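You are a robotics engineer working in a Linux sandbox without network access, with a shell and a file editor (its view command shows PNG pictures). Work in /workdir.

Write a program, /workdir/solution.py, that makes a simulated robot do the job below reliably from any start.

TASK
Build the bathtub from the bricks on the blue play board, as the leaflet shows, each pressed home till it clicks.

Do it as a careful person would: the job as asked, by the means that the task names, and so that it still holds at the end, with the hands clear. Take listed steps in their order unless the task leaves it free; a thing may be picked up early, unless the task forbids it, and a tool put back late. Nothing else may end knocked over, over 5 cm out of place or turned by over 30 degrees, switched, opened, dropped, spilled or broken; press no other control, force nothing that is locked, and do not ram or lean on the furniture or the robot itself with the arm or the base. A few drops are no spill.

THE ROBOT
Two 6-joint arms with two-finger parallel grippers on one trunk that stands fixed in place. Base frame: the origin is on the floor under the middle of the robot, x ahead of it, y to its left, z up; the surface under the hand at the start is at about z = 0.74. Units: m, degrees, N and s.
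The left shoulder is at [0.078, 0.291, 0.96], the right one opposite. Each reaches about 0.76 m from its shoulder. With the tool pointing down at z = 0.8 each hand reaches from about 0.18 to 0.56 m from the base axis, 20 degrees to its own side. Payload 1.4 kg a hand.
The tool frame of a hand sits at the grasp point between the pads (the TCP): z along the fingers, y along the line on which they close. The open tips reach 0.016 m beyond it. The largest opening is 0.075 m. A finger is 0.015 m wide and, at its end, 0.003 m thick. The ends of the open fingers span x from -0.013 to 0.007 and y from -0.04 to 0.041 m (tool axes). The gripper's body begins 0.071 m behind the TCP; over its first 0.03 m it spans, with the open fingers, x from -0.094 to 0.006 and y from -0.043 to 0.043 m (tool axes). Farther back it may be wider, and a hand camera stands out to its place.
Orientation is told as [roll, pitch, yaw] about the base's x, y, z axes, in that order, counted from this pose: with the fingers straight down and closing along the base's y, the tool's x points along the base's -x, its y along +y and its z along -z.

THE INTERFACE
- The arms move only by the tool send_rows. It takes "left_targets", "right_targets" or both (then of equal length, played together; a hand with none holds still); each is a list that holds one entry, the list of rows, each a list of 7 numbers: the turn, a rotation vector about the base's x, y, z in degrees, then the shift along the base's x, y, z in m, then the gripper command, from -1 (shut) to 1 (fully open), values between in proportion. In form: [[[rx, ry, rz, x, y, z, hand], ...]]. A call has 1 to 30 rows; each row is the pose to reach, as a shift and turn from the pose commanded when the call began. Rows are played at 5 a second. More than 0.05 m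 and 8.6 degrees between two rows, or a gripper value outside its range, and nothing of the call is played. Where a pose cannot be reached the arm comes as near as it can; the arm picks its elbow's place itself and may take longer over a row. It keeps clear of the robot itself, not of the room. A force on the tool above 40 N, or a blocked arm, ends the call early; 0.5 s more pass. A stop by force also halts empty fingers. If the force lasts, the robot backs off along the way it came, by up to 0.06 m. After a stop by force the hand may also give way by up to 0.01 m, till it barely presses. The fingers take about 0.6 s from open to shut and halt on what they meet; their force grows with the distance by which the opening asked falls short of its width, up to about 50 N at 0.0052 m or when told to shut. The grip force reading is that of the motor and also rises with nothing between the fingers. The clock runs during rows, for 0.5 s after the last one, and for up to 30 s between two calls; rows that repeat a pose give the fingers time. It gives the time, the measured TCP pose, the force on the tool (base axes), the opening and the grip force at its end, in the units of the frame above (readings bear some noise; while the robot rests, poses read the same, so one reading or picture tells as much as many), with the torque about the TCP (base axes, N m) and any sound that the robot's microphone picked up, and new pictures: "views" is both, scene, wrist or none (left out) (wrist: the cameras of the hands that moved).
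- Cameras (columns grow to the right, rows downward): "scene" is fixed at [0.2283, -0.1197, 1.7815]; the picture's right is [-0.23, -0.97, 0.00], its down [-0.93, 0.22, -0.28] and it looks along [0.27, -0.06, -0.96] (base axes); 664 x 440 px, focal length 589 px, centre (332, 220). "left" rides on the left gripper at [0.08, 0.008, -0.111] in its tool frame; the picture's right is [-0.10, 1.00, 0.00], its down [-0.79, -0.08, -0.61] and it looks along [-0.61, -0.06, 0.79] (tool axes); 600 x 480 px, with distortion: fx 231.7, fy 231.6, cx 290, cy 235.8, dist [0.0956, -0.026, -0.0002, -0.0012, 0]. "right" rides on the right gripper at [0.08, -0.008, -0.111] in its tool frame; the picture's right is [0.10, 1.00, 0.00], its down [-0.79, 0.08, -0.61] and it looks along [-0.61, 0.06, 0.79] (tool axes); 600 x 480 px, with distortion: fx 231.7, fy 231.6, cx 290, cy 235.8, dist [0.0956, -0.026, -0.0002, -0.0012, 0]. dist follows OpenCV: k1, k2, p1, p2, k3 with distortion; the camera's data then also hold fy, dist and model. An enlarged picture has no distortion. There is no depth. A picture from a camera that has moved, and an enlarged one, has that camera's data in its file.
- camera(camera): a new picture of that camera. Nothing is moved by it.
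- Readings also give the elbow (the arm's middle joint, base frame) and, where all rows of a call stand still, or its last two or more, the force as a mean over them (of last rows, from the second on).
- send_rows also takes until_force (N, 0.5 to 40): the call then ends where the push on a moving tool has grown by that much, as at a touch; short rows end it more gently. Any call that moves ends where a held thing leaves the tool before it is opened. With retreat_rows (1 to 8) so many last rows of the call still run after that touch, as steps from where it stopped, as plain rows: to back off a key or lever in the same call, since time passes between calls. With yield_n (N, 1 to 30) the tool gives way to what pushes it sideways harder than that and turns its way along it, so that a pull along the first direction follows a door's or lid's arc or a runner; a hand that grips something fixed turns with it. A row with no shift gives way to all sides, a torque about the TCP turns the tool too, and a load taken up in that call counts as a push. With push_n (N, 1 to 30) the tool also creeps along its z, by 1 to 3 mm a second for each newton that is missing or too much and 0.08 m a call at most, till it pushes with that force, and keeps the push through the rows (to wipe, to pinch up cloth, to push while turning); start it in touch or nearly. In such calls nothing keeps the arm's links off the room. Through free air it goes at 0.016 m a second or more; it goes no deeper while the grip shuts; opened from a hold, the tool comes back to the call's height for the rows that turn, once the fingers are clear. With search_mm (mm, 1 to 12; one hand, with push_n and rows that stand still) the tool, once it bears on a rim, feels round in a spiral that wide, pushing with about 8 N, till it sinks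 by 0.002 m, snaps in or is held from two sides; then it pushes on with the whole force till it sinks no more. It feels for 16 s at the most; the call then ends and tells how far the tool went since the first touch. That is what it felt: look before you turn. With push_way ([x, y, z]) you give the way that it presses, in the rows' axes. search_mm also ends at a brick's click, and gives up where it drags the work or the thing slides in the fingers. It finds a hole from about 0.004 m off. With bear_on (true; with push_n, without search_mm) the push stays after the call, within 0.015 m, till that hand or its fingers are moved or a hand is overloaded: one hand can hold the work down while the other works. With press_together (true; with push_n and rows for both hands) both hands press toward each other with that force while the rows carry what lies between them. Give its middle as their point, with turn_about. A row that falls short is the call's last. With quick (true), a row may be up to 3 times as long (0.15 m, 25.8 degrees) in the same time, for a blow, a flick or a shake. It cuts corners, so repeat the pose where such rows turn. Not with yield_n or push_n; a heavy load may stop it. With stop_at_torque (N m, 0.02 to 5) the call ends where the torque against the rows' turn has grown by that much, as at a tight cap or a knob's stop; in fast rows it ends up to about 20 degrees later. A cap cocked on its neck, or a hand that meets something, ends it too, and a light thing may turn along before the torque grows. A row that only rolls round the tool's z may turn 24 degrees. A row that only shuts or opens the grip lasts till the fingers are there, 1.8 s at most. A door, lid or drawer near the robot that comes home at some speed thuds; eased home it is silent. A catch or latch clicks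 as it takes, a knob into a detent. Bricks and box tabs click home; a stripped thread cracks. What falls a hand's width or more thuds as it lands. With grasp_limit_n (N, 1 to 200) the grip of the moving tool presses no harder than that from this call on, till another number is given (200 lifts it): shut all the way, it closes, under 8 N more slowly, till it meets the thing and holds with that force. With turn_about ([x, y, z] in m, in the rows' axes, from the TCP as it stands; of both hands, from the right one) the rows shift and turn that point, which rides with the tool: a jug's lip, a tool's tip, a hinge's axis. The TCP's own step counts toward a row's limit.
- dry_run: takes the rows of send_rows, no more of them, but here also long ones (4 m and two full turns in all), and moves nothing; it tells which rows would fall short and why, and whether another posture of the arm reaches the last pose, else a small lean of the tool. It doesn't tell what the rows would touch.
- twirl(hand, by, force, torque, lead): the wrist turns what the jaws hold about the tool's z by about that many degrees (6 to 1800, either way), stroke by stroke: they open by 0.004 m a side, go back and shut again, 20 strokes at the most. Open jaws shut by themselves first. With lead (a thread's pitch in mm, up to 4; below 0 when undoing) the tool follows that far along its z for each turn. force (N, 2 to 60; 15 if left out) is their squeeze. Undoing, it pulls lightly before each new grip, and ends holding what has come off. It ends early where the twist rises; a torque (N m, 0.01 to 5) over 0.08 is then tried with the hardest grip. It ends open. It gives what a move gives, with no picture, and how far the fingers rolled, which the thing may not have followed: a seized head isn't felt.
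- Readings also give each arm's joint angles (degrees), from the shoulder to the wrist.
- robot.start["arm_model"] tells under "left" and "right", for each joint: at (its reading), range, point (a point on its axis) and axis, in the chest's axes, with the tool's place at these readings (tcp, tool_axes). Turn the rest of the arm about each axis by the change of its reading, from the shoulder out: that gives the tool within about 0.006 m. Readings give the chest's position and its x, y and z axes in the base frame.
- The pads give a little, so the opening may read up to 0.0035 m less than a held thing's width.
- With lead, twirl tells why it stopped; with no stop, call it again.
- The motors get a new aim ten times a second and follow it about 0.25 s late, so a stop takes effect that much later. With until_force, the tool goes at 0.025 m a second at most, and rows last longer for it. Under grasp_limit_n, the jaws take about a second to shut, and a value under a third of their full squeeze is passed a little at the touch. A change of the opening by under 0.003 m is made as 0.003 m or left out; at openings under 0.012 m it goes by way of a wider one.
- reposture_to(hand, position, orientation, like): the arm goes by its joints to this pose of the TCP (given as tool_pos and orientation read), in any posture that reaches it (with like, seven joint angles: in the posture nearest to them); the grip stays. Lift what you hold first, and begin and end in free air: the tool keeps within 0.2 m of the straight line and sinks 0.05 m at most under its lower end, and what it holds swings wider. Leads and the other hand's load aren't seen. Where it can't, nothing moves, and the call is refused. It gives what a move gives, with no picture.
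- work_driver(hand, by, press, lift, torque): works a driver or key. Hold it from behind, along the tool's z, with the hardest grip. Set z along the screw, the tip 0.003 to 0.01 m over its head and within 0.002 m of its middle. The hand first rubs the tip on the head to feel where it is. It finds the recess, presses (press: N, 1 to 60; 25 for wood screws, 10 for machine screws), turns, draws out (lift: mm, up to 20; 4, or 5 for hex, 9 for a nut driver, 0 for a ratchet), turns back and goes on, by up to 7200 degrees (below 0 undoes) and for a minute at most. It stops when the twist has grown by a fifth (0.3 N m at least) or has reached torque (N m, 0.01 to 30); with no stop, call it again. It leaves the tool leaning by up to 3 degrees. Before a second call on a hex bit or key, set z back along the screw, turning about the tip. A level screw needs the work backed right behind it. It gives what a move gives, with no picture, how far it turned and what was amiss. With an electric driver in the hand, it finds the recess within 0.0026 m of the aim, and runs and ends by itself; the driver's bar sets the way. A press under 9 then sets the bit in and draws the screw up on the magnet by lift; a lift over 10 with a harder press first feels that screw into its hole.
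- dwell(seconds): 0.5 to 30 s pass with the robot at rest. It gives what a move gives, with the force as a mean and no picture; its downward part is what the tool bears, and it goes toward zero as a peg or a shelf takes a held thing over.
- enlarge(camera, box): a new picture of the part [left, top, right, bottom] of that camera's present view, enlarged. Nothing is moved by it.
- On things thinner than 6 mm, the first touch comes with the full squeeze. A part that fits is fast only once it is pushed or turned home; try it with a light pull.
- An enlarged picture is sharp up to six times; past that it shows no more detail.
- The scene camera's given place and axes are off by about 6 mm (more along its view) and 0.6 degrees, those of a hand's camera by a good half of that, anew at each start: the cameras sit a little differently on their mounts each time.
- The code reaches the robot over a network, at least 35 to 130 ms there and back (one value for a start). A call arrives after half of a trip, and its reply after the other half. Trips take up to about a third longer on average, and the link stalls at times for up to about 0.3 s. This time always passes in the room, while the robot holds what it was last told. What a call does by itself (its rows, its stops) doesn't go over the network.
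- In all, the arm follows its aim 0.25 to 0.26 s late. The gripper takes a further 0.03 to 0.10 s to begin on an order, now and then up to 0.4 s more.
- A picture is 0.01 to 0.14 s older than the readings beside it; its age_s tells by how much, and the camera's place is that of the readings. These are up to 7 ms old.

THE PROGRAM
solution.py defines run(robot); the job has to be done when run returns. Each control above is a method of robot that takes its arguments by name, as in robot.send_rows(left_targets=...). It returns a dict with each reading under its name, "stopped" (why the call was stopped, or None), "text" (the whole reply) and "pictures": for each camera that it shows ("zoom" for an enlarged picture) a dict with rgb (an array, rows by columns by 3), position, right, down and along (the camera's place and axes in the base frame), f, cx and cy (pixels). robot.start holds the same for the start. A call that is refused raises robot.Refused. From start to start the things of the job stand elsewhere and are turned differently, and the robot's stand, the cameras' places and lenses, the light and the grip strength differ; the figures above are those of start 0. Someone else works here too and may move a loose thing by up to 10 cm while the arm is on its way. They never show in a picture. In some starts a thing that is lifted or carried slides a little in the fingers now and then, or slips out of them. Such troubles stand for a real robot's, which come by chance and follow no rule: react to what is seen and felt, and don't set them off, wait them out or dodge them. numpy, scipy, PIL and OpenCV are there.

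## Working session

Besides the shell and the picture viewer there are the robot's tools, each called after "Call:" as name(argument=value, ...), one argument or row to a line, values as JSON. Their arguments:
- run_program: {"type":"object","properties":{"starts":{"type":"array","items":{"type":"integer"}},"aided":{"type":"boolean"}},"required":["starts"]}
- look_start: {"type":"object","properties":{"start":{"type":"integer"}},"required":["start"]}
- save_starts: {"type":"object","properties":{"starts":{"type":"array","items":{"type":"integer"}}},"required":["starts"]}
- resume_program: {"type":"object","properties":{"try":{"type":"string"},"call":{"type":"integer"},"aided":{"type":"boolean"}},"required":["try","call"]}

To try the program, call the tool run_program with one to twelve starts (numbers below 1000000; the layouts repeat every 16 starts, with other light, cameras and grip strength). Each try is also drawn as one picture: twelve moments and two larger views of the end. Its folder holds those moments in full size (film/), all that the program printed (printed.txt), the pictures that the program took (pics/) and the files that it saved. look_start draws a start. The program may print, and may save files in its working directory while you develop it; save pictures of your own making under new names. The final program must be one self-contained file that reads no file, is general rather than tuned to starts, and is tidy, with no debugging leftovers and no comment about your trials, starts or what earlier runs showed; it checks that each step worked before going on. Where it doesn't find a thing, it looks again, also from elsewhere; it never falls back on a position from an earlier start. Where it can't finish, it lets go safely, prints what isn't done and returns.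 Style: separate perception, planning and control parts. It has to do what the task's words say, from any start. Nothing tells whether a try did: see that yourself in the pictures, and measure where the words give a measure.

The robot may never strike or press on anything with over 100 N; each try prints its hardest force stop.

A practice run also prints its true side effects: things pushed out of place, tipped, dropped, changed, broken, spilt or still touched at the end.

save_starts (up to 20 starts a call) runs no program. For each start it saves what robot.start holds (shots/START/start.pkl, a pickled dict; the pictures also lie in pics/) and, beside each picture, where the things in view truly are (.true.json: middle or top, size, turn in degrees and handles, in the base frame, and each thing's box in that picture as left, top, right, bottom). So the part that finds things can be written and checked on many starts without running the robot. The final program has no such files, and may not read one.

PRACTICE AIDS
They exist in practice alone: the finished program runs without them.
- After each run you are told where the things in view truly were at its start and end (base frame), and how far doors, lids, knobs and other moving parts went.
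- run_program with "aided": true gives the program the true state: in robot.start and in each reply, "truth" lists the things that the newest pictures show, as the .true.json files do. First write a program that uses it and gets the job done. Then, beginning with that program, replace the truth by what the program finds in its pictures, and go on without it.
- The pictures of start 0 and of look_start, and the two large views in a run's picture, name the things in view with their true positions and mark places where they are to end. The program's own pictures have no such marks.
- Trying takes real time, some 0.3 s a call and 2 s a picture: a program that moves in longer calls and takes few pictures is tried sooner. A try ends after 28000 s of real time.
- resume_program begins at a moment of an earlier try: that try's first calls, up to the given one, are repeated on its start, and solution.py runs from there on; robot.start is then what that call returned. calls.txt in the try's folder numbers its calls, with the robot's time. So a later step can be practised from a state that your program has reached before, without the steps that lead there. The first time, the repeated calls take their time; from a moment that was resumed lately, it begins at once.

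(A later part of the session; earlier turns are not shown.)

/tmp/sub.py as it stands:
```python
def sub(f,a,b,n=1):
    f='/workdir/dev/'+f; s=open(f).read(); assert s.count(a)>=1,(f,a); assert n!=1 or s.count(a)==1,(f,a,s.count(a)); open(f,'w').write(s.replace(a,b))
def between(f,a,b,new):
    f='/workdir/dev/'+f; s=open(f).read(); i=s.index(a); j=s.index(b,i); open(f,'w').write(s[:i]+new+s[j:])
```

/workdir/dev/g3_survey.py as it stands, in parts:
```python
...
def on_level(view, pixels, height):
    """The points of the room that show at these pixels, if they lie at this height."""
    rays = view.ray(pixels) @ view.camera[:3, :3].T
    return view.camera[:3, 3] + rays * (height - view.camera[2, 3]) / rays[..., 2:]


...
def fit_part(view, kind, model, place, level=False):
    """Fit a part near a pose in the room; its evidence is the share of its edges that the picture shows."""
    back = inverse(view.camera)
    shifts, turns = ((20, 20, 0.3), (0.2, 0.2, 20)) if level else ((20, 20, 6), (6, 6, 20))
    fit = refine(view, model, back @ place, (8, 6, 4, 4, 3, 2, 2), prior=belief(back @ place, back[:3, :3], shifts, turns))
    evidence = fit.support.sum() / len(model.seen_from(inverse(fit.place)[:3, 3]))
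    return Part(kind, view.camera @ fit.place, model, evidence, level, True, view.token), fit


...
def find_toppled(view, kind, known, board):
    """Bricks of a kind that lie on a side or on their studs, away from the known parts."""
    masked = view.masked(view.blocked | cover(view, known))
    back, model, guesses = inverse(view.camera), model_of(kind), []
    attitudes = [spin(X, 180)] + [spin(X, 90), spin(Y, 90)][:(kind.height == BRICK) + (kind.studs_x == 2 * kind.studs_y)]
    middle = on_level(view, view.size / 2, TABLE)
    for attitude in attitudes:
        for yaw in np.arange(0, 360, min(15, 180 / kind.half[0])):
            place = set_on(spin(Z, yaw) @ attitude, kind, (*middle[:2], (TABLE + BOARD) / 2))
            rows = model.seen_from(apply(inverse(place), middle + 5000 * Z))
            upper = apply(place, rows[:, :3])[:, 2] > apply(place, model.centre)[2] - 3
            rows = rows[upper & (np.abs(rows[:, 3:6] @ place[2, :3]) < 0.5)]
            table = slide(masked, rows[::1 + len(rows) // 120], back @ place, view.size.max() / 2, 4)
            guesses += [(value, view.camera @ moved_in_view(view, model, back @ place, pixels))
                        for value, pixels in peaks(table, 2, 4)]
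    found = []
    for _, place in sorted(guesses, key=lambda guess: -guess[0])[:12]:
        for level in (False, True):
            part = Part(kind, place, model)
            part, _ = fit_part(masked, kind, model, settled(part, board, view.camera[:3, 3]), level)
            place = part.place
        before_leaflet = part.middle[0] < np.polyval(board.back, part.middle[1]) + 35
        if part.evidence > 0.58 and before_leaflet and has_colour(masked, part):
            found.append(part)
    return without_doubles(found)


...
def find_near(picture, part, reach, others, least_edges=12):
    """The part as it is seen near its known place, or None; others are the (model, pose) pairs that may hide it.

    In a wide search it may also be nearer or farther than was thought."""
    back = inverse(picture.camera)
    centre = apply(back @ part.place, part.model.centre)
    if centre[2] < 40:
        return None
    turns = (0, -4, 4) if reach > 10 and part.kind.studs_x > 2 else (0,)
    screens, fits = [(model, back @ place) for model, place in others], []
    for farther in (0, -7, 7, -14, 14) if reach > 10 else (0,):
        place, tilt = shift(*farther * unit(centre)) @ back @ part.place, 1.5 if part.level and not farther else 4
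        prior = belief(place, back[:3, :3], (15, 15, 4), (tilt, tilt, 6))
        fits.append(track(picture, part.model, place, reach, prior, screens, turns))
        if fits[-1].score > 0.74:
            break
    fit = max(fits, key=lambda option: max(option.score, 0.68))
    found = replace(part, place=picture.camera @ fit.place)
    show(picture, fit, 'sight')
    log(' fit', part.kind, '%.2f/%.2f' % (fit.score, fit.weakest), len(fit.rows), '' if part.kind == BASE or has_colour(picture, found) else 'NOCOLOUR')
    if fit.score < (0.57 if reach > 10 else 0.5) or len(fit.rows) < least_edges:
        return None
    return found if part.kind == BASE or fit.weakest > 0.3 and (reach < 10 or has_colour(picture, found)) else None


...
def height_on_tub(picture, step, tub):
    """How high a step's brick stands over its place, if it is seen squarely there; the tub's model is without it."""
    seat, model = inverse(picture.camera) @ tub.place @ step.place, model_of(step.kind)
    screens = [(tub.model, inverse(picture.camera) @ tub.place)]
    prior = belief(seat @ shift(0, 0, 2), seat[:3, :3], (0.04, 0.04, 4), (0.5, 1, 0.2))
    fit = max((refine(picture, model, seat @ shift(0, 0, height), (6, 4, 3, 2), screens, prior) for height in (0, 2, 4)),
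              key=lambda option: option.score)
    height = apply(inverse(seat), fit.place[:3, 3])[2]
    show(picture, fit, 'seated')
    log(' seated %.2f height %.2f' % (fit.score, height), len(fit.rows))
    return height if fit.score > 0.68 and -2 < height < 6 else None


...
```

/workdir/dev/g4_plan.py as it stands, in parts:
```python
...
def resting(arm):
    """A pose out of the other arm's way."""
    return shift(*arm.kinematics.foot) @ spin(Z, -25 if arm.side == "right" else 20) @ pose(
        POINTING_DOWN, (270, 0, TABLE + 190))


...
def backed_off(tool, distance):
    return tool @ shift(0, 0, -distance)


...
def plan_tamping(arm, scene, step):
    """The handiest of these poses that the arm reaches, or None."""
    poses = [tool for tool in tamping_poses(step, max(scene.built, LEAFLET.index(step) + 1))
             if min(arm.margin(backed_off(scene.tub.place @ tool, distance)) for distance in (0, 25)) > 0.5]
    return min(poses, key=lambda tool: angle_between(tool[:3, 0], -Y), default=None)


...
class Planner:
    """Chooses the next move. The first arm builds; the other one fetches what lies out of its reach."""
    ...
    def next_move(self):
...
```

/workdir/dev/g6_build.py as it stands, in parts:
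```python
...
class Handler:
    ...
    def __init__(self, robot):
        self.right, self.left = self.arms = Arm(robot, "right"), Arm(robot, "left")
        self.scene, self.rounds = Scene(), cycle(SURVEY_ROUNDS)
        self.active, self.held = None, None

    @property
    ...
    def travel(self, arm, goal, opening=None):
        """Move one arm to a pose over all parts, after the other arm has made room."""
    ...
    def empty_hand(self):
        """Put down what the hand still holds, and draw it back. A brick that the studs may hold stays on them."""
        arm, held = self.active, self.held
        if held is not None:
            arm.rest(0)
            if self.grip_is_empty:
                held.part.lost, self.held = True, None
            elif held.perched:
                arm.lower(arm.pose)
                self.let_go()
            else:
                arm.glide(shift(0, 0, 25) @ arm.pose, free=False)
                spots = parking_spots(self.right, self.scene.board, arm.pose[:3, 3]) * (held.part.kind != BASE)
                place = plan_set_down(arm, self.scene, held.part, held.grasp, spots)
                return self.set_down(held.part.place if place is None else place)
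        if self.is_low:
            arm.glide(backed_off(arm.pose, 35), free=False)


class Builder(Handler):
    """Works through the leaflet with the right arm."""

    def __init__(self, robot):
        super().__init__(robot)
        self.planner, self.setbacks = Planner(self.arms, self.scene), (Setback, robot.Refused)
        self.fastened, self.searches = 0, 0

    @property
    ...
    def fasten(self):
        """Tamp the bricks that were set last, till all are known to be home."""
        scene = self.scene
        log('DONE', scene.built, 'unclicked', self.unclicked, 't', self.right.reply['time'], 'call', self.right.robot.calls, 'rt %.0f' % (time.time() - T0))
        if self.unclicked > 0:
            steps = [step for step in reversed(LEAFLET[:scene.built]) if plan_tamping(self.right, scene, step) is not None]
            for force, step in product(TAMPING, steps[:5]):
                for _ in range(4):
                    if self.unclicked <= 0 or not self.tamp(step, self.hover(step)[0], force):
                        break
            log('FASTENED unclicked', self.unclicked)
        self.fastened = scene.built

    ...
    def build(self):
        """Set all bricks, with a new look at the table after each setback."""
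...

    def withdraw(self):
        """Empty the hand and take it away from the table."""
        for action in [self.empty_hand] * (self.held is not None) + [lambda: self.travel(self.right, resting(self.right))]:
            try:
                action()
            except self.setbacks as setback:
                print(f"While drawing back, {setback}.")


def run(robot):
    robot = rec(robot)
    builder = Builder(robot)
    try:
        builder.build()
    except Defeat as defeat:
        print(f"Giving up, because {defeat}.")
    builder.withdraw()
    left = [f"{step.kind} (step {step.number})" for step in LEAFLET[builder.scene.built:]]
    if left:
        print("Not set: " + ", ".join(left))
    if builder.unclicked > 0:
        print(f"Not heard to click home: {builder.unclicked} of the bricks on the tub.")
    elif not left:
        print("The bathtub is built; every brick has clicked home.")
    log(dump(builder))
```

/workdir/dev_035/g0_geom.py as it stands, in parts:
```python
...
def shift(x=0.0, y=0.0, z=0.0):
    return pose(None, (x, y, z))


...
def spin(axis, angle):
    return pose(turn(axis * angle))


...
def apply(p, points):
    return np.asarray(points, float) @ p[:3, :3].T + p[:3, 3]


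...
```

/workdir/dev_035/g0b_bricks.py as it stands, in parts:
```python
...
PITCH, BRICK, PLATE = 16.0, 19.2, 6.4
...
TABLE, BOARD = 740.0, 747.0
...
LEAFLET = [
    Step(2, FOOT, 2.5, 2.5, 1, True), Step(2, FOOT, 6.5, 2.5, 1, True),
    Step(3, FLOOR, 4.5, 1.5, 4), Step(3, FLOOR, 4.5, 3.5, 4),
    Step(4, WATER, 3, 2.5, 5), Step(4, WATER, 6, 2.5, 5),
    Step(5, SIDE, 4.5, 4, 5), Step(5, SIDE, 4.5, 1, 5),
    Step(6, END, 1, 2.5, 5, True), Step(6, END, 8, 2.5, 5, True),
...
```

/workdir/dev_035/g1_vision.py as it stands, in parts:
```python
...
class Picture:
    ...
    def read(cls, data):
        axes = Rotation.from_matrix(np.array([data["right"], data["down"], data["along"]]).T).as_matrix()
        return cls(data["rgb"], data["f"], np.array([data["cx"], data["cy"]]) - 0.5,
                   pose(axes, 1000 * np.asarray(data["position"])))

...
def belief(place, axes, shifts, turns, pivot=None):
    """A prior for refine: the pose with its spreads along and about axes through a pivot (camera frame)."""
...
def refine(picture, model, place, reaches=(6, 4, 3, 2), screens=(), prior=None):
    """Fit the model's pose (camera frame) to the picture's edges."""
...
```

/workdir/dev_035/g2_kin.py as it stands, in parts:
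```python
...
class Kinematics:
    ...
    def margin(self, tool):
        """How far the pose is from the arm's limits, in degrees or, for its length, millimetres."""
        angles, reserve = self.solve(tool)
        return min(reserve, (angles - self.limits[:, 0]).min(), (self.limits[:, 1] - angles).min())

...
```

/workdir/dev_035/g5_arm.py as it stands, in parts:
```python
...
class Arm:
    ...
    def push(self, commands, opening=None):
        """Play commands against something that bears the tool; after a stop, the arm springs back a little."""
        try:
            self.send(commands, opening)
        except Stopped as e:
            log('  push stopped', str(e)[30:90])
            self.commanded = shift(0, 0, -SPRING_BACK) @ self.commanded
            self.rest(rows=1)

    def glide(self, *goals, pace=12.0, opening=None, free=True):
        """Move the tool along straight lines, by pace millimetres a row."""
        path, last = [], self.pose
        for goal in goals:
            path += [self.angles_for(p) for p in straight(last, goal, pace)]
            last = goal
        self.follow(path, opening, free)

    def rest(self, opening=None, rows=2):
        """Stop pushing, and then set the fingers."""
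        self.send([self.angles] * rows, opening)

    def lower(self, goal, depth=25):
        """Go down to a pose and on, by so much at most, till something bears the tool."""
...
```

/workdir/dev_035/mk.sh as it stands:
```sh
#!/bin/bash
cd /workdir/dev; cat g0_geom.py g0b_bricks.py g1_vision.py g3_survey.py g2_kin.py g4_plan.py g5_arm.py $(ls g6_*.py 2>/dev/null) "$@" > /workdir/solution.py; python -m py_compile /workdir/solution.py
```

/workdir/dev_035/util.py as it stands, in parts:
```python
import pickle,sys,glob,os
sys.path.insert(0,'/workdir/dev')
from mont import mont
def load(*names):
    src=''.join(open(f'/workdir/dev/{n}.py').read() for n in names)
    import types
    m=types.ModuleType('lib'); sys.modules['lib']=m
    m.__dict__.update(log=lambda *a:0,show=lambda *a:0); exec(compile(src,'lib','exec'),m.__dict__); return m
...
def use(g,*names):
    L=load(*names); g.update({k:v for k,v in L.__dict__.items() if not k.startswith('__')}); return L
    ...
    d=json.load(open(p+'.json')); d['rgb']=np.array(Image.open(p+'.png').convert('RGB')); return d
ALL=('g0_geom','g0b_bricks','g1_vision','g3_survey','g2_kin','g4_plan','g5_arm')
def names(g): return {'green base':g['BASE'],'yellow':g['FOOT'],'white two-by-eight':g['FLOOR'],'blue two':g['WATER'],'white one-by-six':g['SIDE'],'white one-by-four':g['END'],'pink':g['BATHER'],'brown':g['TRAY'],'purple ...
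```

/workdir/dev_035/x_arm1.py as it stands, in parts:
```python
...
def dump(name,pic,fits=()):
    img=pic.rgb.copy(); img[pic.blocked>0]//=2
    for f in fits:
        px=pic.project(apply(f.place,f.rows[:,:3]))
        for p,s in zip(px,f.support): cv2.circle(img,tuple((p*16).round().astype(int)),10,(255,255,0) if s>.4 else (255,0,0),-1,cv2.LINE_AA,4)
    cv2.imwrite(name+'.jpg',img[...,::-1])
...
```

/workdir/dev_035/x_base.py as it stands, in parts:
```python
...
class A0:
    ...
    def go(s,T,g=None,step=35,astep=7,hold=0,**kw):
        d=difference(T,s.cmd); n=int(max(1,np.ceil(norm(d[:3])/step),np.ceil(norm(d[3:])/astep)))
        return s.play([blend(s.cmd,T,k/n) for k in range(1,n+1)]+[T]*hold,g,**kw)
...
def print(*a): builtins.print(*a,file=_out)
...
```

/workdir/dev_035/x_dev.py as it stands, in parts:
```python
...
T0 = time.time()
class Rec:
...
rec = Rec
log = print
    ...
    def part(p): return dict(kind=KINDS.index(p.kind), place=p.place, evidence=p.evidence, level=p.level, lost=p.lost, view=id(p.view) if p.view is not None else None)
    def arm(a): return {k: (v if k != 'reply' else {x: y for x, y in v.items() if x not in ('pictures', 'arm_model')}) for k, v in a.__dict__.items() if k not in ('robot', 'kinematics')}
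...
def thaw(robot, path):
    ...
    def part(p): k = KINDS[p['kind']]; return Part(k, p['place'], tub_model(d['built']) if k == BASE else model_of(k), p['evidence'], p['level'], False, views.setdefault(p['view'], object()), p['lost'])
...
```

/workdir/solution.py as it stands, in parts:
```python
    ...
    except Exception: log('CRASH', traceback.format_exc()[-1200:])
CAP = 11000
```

```bash
cd /workdir/dev; sed -i 's/if fit.score < (0.57 if reach > 10 else 0.5)/if fit.score < (0.6 if reach > 10 else 0.5)/' g3_survey.py; cat > /tmp/b/tg.py <<'E'
import sys,time,re; sys.path.insert(0,'/workdir/dev')
from util import *
os.makedirs('/tmp/w',exist_ok=True); os.chdir('/tmp/w')
L=use(globals(),*ALL,'g6_build','x_dev')
import builtins; print=builtins.print
class R: Refused=KeyError
def desc(g):
    t=g.hold; roll=np.degrees(np.arcsin(t[2,1])); pitch=np.degrees(np.arcsin(t[2,0]/np.cos(np.radians(roll))))
    return 'roll %.0f pitch %.0f cost %.1f w %.0f'%(roll,pitch,g.cost,g.width)
n=same=0
for f in sorted(glob.glob('/workdir/runs/03[45]_start*/out.txt'))[int(sys.argv[1])::2]:
    Ls=open(f).read().split('\n')
    for i,l in enumerate(Ls):
        if l.startswith('PICK') and 'tilt 0 ' in l and Ls[i-1].startswith('== call'):
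            z=np.array(re.search(r'tool z \[(.*?)\]',l).group(1).split(),float)
            if z[2]>-.995: continue
            b=thaw(R(),os.path.dirname(f)+'/s%04d.pkl'%int(Ls[i-1].split()[2])); t0=time.time(); m=b.planner.next_move(); n+=1
            if m is not None and np.abs((m.start@m.grasp.hold)[:3,2]-z).max()<.02: same+=1; continue
            print(f.split('/')[-2][2:],l[5:l.index(' at ')],re.search(r'at \[(.*?)\]',l).group(1),z,'->',None if m is None else (m.arm.side,str(m.part.kind),desc(m.grasp),'margin %.0f'%m.arm.margin(m.start@m.grasp.hold)),'%.1fs'%(time.time()-t0))
print(n,same)
E
cd /tmp; export OMP_NUM_THREADS=1 OPENBLAS_NUM_THREADS=1; python /tmp/b/tg.py 0 > /tmp/o0.txt 2>&1 & python /tmp/b/tg.py 1 > /tmp/o1.txt 2>&1; wait; sort /tmp/o0.txt /tmp/o1.txt | cut -c1-190
```

```text
272 272
284 278
4_start49 brown 1x4 plate left 414.8   87.02 743.2  [ 0.03 -0.08 -1.  ] -> ('left', 'brown 1x4 plate', 'roll 0 pitch 0 cost 0.0 w 15', 'margin 44') 0.0s
4_start49 brown 1x4 plate left 415.41  87.49 743.2  [ 0.03 -0.08 -1.  ] -> ('left', 'brown 1x4 plate', 'roll 0 pitch 0 cost 0.0 w 15', 'margin 44') 0.0s
4_start51 grey 1x2 brick right 383.38 -35.7  749.6  [-0.  0. -1.] -> ('right', 'green 6x10 plate', 'roll 0 pitch 10 cost 43.8 w 57', 'margin 30') 1.0s
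4_start51 grey 2x2 brick right  584.35 -396.49  756.6  [ 0. -0. -1.] -> ('right', 'green 6x10 plate', 'roll 0 pitch 10 cost 43.8 w 57', 'margin 30') 1.0s
4_start57 grey 1x2 brick right  389.65 -375.36  749.6  [-0. -0. -1.] -> ('right', 'green 6x10 plate', 'roll 0 pitch 10 cost 43.8 w 57', 'margin 26') 0.4s
4_start57 grey 2x2 brick right  530.78 -316.13  756.6  [ 0.  0. -1.] -> ('right', 'green 6x10 plate', 'roll 0 pitch 10 cost 50.6 w 25', 'margin 32') 0.4s
```

```bash
sed -i 's/if z\[2\]>-.995: continue/if z[2]<-.995: continue/' /tmp/b/tg.py; cd /tmp; export OMP_NUM_THREADS=1 OPENBLAS_NUM_THREADS=1; python /tmp/b/tg.py 0 > /tmp/o0.txt 2>&1 & python /tmp/b/tg.py 1 > /tmp/o1.txt 2>&1; wait; sort /tmp/o0.txt /tmp/o1.txt | cut -c1-190
```

```text
116 112
117 114
4_start51 grey 1x2 brick left 567.61 262.37 756.6  [ 0.26 -0.   -0.97] -> ('right', 'green 6x10 plate', 'roll 0 pitch 10 cost 43.8 w 57', 'margin 30') 1.8s
4_start57 grey 1x2 brick right  573.57 -550.62  756.6  [ 0.41 -0.12 -0.91] -> ('right', 'green 6x10 plate', 'roll 0 pitch 10 cost 50.6 w 25', 'margin 32') 0.3s
5_start62 grey 2x2 brick right  641.44 -249.58  756.6  [ 0.37 -0.07 -0.93] -> ('right', 'grey 2x2 brick', 'roll -14 pitch -21 cost 30.0 w 31', 'margin 24') 0.6s
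5_start62 grey 2x2 brick right  664.4  -251.57  756.6  [ 0.37 -0.04 -0.93] -> ('right', 'grey 2x2 brick', 'roll -7 pitch -30 cost 24.6 w 31', 'margin 8') 0.8s
5_start63 white 1x4 brick right  621.36 -576.21  756.6  [ 0.58 -0.03 -0.81] -> ('right', 'white 1x4 brick', 'roll 6 pitch -40 cost 31.3 w 15', 'margin 21') 0.4s
5_start67 white 1x6 brick left 562.68 127.28 756.6  [ 0.14 -0.5  -0.86] -> ('left', 'white 1x6 brick', 'roll 14 pitch -26 cost 44.9 w 15', 'margin 55') 1.6s
5_start70 yellow 2x4 brick left 632.24 129.86 756.6  [ 0.26 -0.02 -0.97] -> ('left', 'yellow 2x4 brick', 'roll 0 pitch -30 cost 19.0 w 63', 'margin 35') 0.2s
```

```bash
cd /workdir/dev; python - <<'E'
exec(open('/tmp/sub.py').read())
s=open('g6_build.py').read()
i=s.index('    def withdraw(self):')
s=s[:i]+'''    def withdraw(self):
        """Empty the hand and take it away from the table."""
        for action in (self.empty_hand, self.put_down_here, lambda: self.travel(self.right, resting(self.right))):
            try:
                action()
            except self.setbacks as setback:
                print(f"While drawing back, {setback}.")

    def report(self):
        left = [f"{step.kind} (step {step.number})" for step in LEAFLET[self.scene.built:]]
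        if left:
            print("Not set: " + ", ".join(left))
        if self.unclicked > 0:
            print(f"Not heard to click home: {self.unclicked} of the bricks on the tub.")
        elif not left:
            print("The bathtub is built; every brick has clicked home.")


def run(robot):
    robot = rec(robot)
    builder = Builder(robot)
    try:
        builder.build()
    except Defeat as defeat:
        print(f"Giving up, because {defeat}.")
    finally:
        builder.withdraw()
        builder.report()
        log(dump(builder))
'''
open('g6_build.py','w').write(s)
sub('g6_build.py','''        if self.is_low:
            arm.glide(backed_off(arm.pose, 35), free=False)
''','''        if self.is_low:
            arm.glide(backed_off(arm.pose, 35), free=False)

    def put_down_here(self):
        """As a last resort, lower a held part where it is till something bears it, and let go."""
        arm, held = self.active, self.held
        if held is not None:
            arm.lower(shift(0, 0, BOARD - apply(self.held_place, held.part.kind.corners)[:, 2].min()) @ arm.pose)
            self.held = None
            arm.rest(held.grasp.opening, rows=3)
            arm.glide(backed_off(arm.pose, 40), free=False)
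''')
sub('g6_build.py','''        self.active, self.held = None, None
''','''        self.active, self.held = self.right, None
''')
sub('g6_build.py','''        self.planner, self.setbacks = Planner(self.arms, self.scene), (Setback, robot.Refused)
        self.fastened, self.searches = 0, 0
''','''        self.planner, self.fastened = Planner(self.arms, self.scene), 0
        self.setbacks = (Setback, robot.Refused, np.linalg.LinAlgError)
''')
sub('g6_build.py','''            steps = [step for step in reversed(LEAFLET[:scene.built]) if plan_tamping(self.right, scene, step) is not None]
''','''            steps = [step for step in LEAFLET[:scene.built][::-1] if plan_tamping(self.right, scene, step) is not None]
''')
E
cat > strip.py <<'E'
import re
src=''.join(open(f'/workdir/dev/{n}.py').read() for n in ('g0_geom','g0b_bricks','g1_vision','g3_survey','g2_kin','g4_plan','g5_arm','g6_build'))
out=[]
for l in src.split('\n'):
    t=l.strip()
    if re.match(r'(log|show|keep)\(',t) or t=='robot = rec(robot)' or (t.startswith('if ') and ': log(' in t): continue
    out.append(l.replace('except Stopped as e:','except Stopped:'))
src='\n'.join(out)
compile(src,'final','exec')
open('/workdir/dev/final.py','w').write(src)
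for i,l in enumerate(out,1):
    if len(l)>120: print('LONG',i,len(l),l.strip()[:60])
    if re.search(r'\b(log|show|keep|freeze|dump|T0|time)\b[(.]',l) and 'np.log' not in l: print('DEV',i,l)
print(len(out),'lines')
E
python strip.py; cat g0_geom.py; sed -n 1,125p g1_vision.py; sed -n 320,400p g1_vision.py
```

```text
LONG 792 123 fit = refine(view, model, back @ place, (8, 6, 4, 4, 3, 2, 2
LONG 865 121 attitudes = [spin(X, 180)] + [spin(X, 90), spin(Y, 90)][:(ki
LONG 1106 121 fit = max((refine(picture, model, seat @ shift(0, 0, height)
2513 lines
from collections import Counter
from copy import copy
from dataclasses import dataclass, field, replace
from functools import cache
from itertools import chain, cycle, product

import cv2
import numpy as np
from scipy.spatial.transform import Rotation

cv2.setNumThreads(1)

# =============================================================================
# Geometry (millimetres and degrees; a pose is a 4 x 4 matrix)
# =============================================================================

X, Y, Z = np.eye(3)


def pose(rotation=None, position=(0, 0, 0)):
    result = np.eye(4)
    if rotation is not None:
        result[:3, :3] = rotation
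    result[:3, 3] = position
    return result


def shift(x=0.0, y=0.0, z=0.0):
    return pose(None, (x, y, z))


def turn(vector):
    """Rotation matrix of a rotation vector in degrees."""
    return cv2.Rodrigues(np.radians(np.asarray(vector, float)))[0]


def turn_of(rotation):
    return Rotation.from_matrix(rotation).as_rotvec(degrees=True)


def spin(axis, angle):
    return pose(turn(axis * angle))


def inverse(p):
    return pose(p[:3, :3].T, -p[:3, :3].T @ p[:3, 3])


def apply(p, points):
    return np.asarray(points, float) @ p[:3, :3].T + p[:3, 3]


def unit(v):
    return v / (np.linalg.norm(v, axis=-1, keepdims=True) + 1e-12)


def norm(v):
    return float(np.linalg.norm(v))


def wrap(angle, period=360.0):
    return (angle + period / 2) % period - period / 2


def heading(v):
    return float(np.degrees(np.arctan2(v[1], v[0])))


def angle_between(a, b):
    return float(np.degrees(np.arccos(np.clip(unit(a) @ unit(b), -1, 1))))


def turn_onto(a, b):
    """The smallest rotation that takes direction a to direction b."""
    return turn(unit(np.cross(a, b)) * angle_between(a, b))


def difference(a, b):
    """Shift and turn (in the outer frame) that lead from pose b to pose a."""
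    return np.r_[a[:3, 3] - b[:3, 3], turn_of(a[:3, :3] @ b[:3, :3].T)]


def nudged(p, step):
    return pose(turn(step[3:]) @ p[:3, :3], p[:3, 3] + step[:3])


def blend(a, b, share):
    return nudged(a, share * difference(b, a))


def first(options):
    """The first option that is not None."""
    return next((option for option in options if option is not None), None)


# =============================================================================
# Perception: fitting the edges of known shapes to pictures
# =============================================================================

OUTLINE, STUD_RIM, HOLE_RIM, STUD_SIDE = range(4)
GAMMA = 2.2


class Model:
    """Edges and solids of one brick or of several that are stacked square to each other."""

    def __init__(self, members, spacing=2.0, rim_points=12):
        self.members = members
        boxes, cylinders, edges = [], [], []
        for index, (kind, place) in enumerate(members):
            centre = place[:3, 3]
            half = np.abs(place[:3, :3] @ kind.half)
            top = centre[2] + kind.height
            if kind.round:
                cylinders.append([*centre[:2], half[0], centre[2], top, index, OUTLINE])
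                count = int(2 * np.pi * half[0] / spacing)
                edges += [self._circle(centre[:2], z, half[0], count, OUTLINE, index) for z in (centre[2], top)]
            else:
                low, high = centre - half * [1, 1, 0], centre + half * [1, 1, 2]
                boxes.append([low, high])
                edges += self._box_edges(low, high, spacing, index)
            for stud in apply(place, kind.studs):
                cylinders.append([*stud[:2], STUD_RADIUS, top, top + STUD_HEIGHT, index, STUD_SIDE])
                edges.append(self._circle(stud[:2], top + STUD_HEIGHT, STUD_RADIUS, rim_points, STUD_RIM, index))
                edges.append(self._circle(stud[:2], top + STUD_HEIGHT, HOLE_RADIUS, rim_points, HOLE_RIM, index))
        self.boxes = np.array(boxes, np.float32).reshape(-1, 2, 3)
        cylinders = np.array(cylinders, np.float32)
        feet = np.c_[cylinders[:, :2], cylinders[:, 3] + 1]
        self.cylinders = cylinders[~self._in_boxes(feet)]
        edges = np.vstack(edges)
        self.edges = edges[~self._in_boxes(edges[:, :3])]
        self.low, self.high = self.edges[:, :3].min(0), self.edges[:, :3].max(0)
        self.centre = (self.low + self.high) / 2
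        self.corners = np.array(list(product(*zip(self.low, self.high))))

    @staticmethod
    def _circle(centre, z, radius, count, label, index):
        a = (np.arange(count) + 0.5) * 2 * np.pi / count
        rows = np.zeros((count, 8))
        rows[:, 0], rows[:, 1], rows[:, 2] = centre[0] + radius * np.cos(a), centre[1] + radius * np.sin(a), z
        rows[:, 3], rows[:, 4], rows[:, 6], rows[:, 7] = -np.sin(a), np.cos(a), label, index
        return rows

    @staticmethod
    def _box_edges(low, high, spacing, index):
        result = []
        for axis in range(3):
            a, b = [i for i in range(3) if i != axis]
            count = max(2, int((high[axis] - low[axis] - 2) / spacing))
            for u in (low[a], high[a]):
                for v in (low[b], high[b]):
                    rows = np.zeros((count, 8))
                    rows[:, axis] = np.linspace(low[axis] + 1.5, high[axis] - 1.5, count)
                    rows[:, a], rows[:, b], rows[:, 3 + axis], rows[:, 7] = u, v, 1, index
                    result.append(rows)
        return result

    def _in_boxes(self, points):
        p = points[:, None]
        return ((p > self.boxes[:, 0] + 0.3) & (p < self.boxes[:, 1] - 0.3)).all(2).any(1)

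    def hides(self, points, eye, grow=-0.12):
        """Which points the model's solids hide from the eye (both in the model's frame)."""
        p = np.asarray(points, np.float32)
        d = unit(np.asarray(eye, np.float32) - p).astype(np.float32)
        d[np.abs(d) < 1e-6] = 1e-6
        hidden = np.zeros(len(p), bool)
        for low, high in self.boxes:
            t0, t1 = (low - grow - p) / d, (high + grow - p) / d
            leave = np.maximum(t0, t1).min(1)
            hidden |= (np.minimum(t0, t1).max(1) < leave) & (leave > 0)
        rest = np.flatnonzero(~hidden)
        p, d, c = p[rest, :, None], d[rest, :, None], self.cylinders.T
        ox, oy = p[:, 0] - c[0], p[:, 1] - c[1]
        flat = d[:, 0] ** 2 + d[:, 1] ** 2
        room = (c[2] + grow) ** 2 * flat - (ox * d[:, 1] - oy * d[:, 0]) ** 2
        i, j = np.nonzero(room > 0)
        p, d, flat = p[i, :, 0], d[i, :, 0], flat[i, 0]
        middle, reach = -(ox[i, j] * d[:, 0] + oy[i, j] * d[:, 1]) / flat, np.sqrt(room[i, j]) / flat
        t0, t1 = (c[3, j] - grow - p[:, 2]) / d[:, 2], (c[4, j] + grow - p[:, 2]) / d[:, 2]
        leave = np.minimum(middle + reach, np.maximum(t0, t1))
        hit = (np.maximum(middle - reach, np.minimum(t0, t1)) < leave) & (leave > 0)
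        hidden[rest[i[hit]]] = True
        return hidden

    def facing(self, eye):
        """The model without the edges that are hidden from this eye."""
        other = copy(self)
        other.edges = self.edges[~self.hides(self.edges[:, :3], eye)]
        return other

    def distance(self, points):
        """How far each point is from the model's solids (0 inside)."""
        p, c = np.asarray(points, np.float32)[:, None], self.cylinders
        outside = np.maximum(np.maximum(self.boxes[:, 0] - p, p - self.boxes[:, 1]), 0)
        aside = np.maximum(np.linalg.norm(p[..., :2] - c[:, :2], axis=2) - c[:, 2], 0)
        beyond = np.maximum(np.maximum(c[:, 3] - p[..., 2], p[..., 2] - c[:, 4]), 0)
        return np.c_[np.linalg.norm(outside, axis=2), np.hypot(aside, beyond)].min(1)

    def seen_from(self, eye):
        """Rows of (point, tangent, label, member) for all edges that face the eye."""
        rows = [self.edges]
        for shares, group in (([0.5], STUD_SIDE), (np.linspace(0.1, 0.9, 8), OUTLINE)):
            c = self.cylinders[self.cylinders[:, 6] == group]
            to_eye = eye[:2] - c[:, :2]
            base = np.arctan2(to_eye[:, 1], to_eye[:, 0])
            spread = np.arccos(np.clip(c[:, 2] / np.linalg.norm(to_eye, axis=1), 0, 1))
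            for a in (base + spread, base - spread):
                for share in shares:
                    side = np.zeros((len(c), 8))
                    side[:, 0], side[:, 1] = c[:, 0] + c[:, 2] * np.cos(a), c[:, 1] + c[:, 2] * np.sin(a)
                    side[:, 2], side[:, 5] = c[:, 3] + share * (c[:, 4] - c[:, 3]), 1
                    side[:, 6], side[:, 7] = group, c[:, 5]
                    rows.append(side)
        rows = np.vstack(rows)
        return rows[~self.hides(rows[:, :3], eye)]


    return shift(*(np.asarray(pixels) * centre[2] / picture.f), 0) @ place


# A finger in the tool's frame; y counts outward from its pad.
TIP, WIDEST = 16.0, 75.0
FINGER_TIP_OUTER, FINGER_KINK, FINGER_ROOT = (6.6, 2.5, TIP), (5.9, 7.5, -10.8), (6.6, 29.6, -65.4)
FINGER_TIP_FRONT, FINGER_TIP_BACK, FINGER_BACK = (5.1, 0.0, 16.5), (-8.0, 0.0, 15.7), (-41.6, 1.4, -24.0)


def on_finger(points, opening, side):
    return (np.array(points, float) + [0, opening / 2, 0]) * [1, side, 1]


def finger_edges(opening):
    rows = []
    for side in (-1, 1):
        for a, b, shares in ((FINGER_TIP_OUTER, FINGER_KINK, np.linspace(0.12, 0.9, 14)),
                             (FINGER_KINK, FINGER_ROOT, np.linspace(0.08, 0.7, 14)),
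                             (FINGER_TIP_FRONT, FINGER_TIP_BACK, np.linspace(0.2, 0.8, 4 * (opening > 50))),
                             (FINGER_TIP_OUTER, FINGER_TIP_FRONT, np.linspace(0.3, 0.7, 3))):
            a, b = on_finger([a, b], opening, side)
            rows += [[*(a + share * (b - a)), *unit(b - a), OUTLINE, 0] for share in shares]
    return np.array(rows)


def locate_fingers(shots, guess):
    """The tool's pose in the hand camera's frame, from (picture, opening) pairs."""
    sights = []
    for picture, opening in shots:
        rows = finger_edges(opening)
        sights.append((picture, rows[picture.usable(picture.project(apply(guess, rows[:, :3])))]))
    prior, best = belief(guess, np.eye(3), (5, 5, 6), (0.25, 0.25, 0.25)), (0.0, guess)
    for depth in (-8, -4, 0, 4, 8):
        place = nudged(guess, np.r_[depth * unit(guess[:3, 3]), 0, 0, 0])
        table = sum(slide(picture, rows, place, 50, 2) for picture, rows in sights)
        place = shift(*peaks(table, 1, 2)[0][1] * (place[2, 3] + 10) / sights[0][0].f, 0) @ place
        for reach in (6, 4, 3, 2, 2):
            place = adjust(sights, place, reach, prior)[0]
        score = np.concatenate([support_of(picture, rows, place) for picture, rows in sights]).mean()
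        best = max(best, (score, place), key=lambda entry: entry[0])
    return best


def gripper_mask(picture, tool, opening, inner_faces=True):
    """The pixels that the gripper covers; a held brick lies in front of the inner faces."""
    tip = [FINGER_TIP_OUTER, FINGER_TIP_FRONT, FINGER_KINK, (6, 0, -10.8)]
    root = [FINGER_KINK, (6, 0, -10.8), FINGER_ROOT, (6.6, 2, -65.4)]
    if inner_faces:
        tip, root = tip + [FINGER_TIP_BACK, FINGER_BACK], root + [FINGER_BACK, (-80, 3, -62), (-80, 29, -62)]
    solids = [on_finger(part, opening, side) for part in (tip, root) for side in (-1, 1)]
    solids.append(np.array([(x, y, z) for x in (9, -94) for y in (-70, 70) for z in (-61, -75)], float))
    mask = np.zeros_like(picture.blocked)
    for solid in solids:
        corners = np.clip(picture.project(apply(tool, solid)), -2e4, 2e4).round().astype(np.int32)
        cv2.fillConvexPoly(mask, cv2.convexHull(corners), 1)
    margin = int(3 + 0.4 * picture.f / 150)
    return cv2.dilate(mask, np.ones((2 * margin + 1, 2 * margin + 1), np.uint8))


def finger_back(z):
    """Where a finger's slanted back is along the tool's x."""
    return FINGER_TIP_BACK[0] - 0.84 * (TIP - z)


class Fingers:
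    """Screens those edges of a held brick that lie under the pads or behind the fingers."""

    def __init__(self, picture, tool, opening):
        self.tool, self.opening = tool, opening
        self.picture = picture.masked(gripper_mask(picture, tool, opening, inner_faces=False))

    def hides(self, points, eye, grow):
        x, y, z = points.T
        pinched = (np.abs(np.abs(y) - self.opening / 2) < 1.5) & (z < TIP + 1) & (x > finger_back(z) - 1.5)
        return (x < 7.5) & (pinched | ~self.picture.usable(self.picture.project(apply(self.tool, points))))
```

```bash
cd /workdir/dev; python - <<'E'
exec(open('/tmp/sub.py').read())
s=open('g0_geom.py').read()
open('g0_geom.py','w').write('''"""Builds the leaflet's bathtub from the bricks on the play board.

Perception fits the edges of the known bricks to pictures of the hand cameras. Planning chooses where the base
stands and how each brick is gripped and carried. Control moves the arms by what the cameras show, presses each
brick till it is heard to click, and looks at the table again whenever a step does not work out.
"""

'''+s)
sub('g3_survey.py','''    fit = refine(view, model, back @ place, (8, 6, 4, 4, 3, 2, 2), prior=belief(back @ place, back[:3, :3], shifts, turns))
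''','''    prior = belief(back @ place, back[:3, :3], shifts, turns)
    fit = refine(view, model, back @ place, (8, 6, 4, 4, 3, 2, 2), prior=prior)
''')
sub('g3_survey.py','''    attitudes = [spin(X, 180)] + [spin(X, 90), spin(Y, 90)][:(kind.height == BRICK) + (kind.studs_x == 2 * kind.studs_y)]
    middle = on_level(view, view.size / 2, TABLE)
    for attitude in attitudes:
''','''    sides = [spin(X, 90), spin(Y, 90)][:(kind.height == BRICK) + (kind.studs_x == 2 * kind.studs_y)]
    middle = on_level(view, view.size / 2, TABLE)
    for attitude in (spin(X, 180), *sides):
''')
sub('g3_survey.py','''    fit = max((refine(picture, model, seat @ shift(0, 0, height), (6, 4, 3, 2), screens, prior) for height in (0, 2, 4)),
              key=lambda option: option.score)
''','''    fits = [refine(picture, model, seat @ shift(0, 0, height), (6, 4, 3, 2), screens, prior) for height in (0, 2, 4)]
    fit = max(fits, key=lambda option: option.score)
''')
E
python strip.py; grep -n '#' final.py | grep -v '====' ; python - <<'E'
import ast,re
src=open('/workdir/dev/final.py').read(); t=ast.parse(src)
names=[n.name for n in ast.walk(t) if isinstance(n,(ast.FunctionDef,ast.ClassDef))]
for n in t.body:
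    if isinstance(n,ast.Assign):
        for x in ast.walk(n.targets[0]):
            if isinstance(x,ast.Name): names.append(x.id)
    if isinstance(n,(ast.Import,ast.ImportFrom)): names+= [a.asname or a.name for a in n.names]
print('unused',[n for n in set(names) if len(re.findall(r'\b'+n+r'\b',src))<2])
for f in ast.walk(t):
    if isinstance(f,ast.FunctionDef):
        st={x.id for x in ast.walk(f) if isinstance(x,ast.Name) and isinstance(x.ctx,ast.Store)}|{a.arg for a in f.args.args}
        ld={x.id for x in ast.walk(f) if isinstance(x,ast.Name) and isinstance(x.ctx,ast.Load)}
        if st-ld-{'_','self'}: print(f.name,st-ld-{'_','self'})
attrs={x.attr for x in ast.walk(t) if isinstance(x,ast.Attribute) and isinstance(x.ctx,ast.Store)}
print('attrs',[a for a in attrs if not any(isinstance(x,ast.Attribute) and x.attr==a and isinstance(x.ctx,ast.Load) for x in ast.walk(t))])
E
sed -i 's/CAP = 11000/CAP = 14000/' /tmp/e1.py; rm -f /tmp/stop; ./mk.sh x_dev.py /tmp/e.py /tmp/e1.py
```

```text
2521 lines
21:# Geometry (millimetres and degrees; a pose is a 4 x 4 matrix)
104:# The bricks and the leaflet
206:# Perception: fitting the edges of known shapes to pictures
525:# A finger in the tool's frame; y counts outward from its pad.
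600:# Perception: finding bricks and the board from above
1201:# Planning: reach, clearance, grasps and routes
1816:# Control: one arm with its gripper and its camera
2043:# Control: the job
unused ['run', '__str__']
hides {'grow', 'eye'}
attrs []
```

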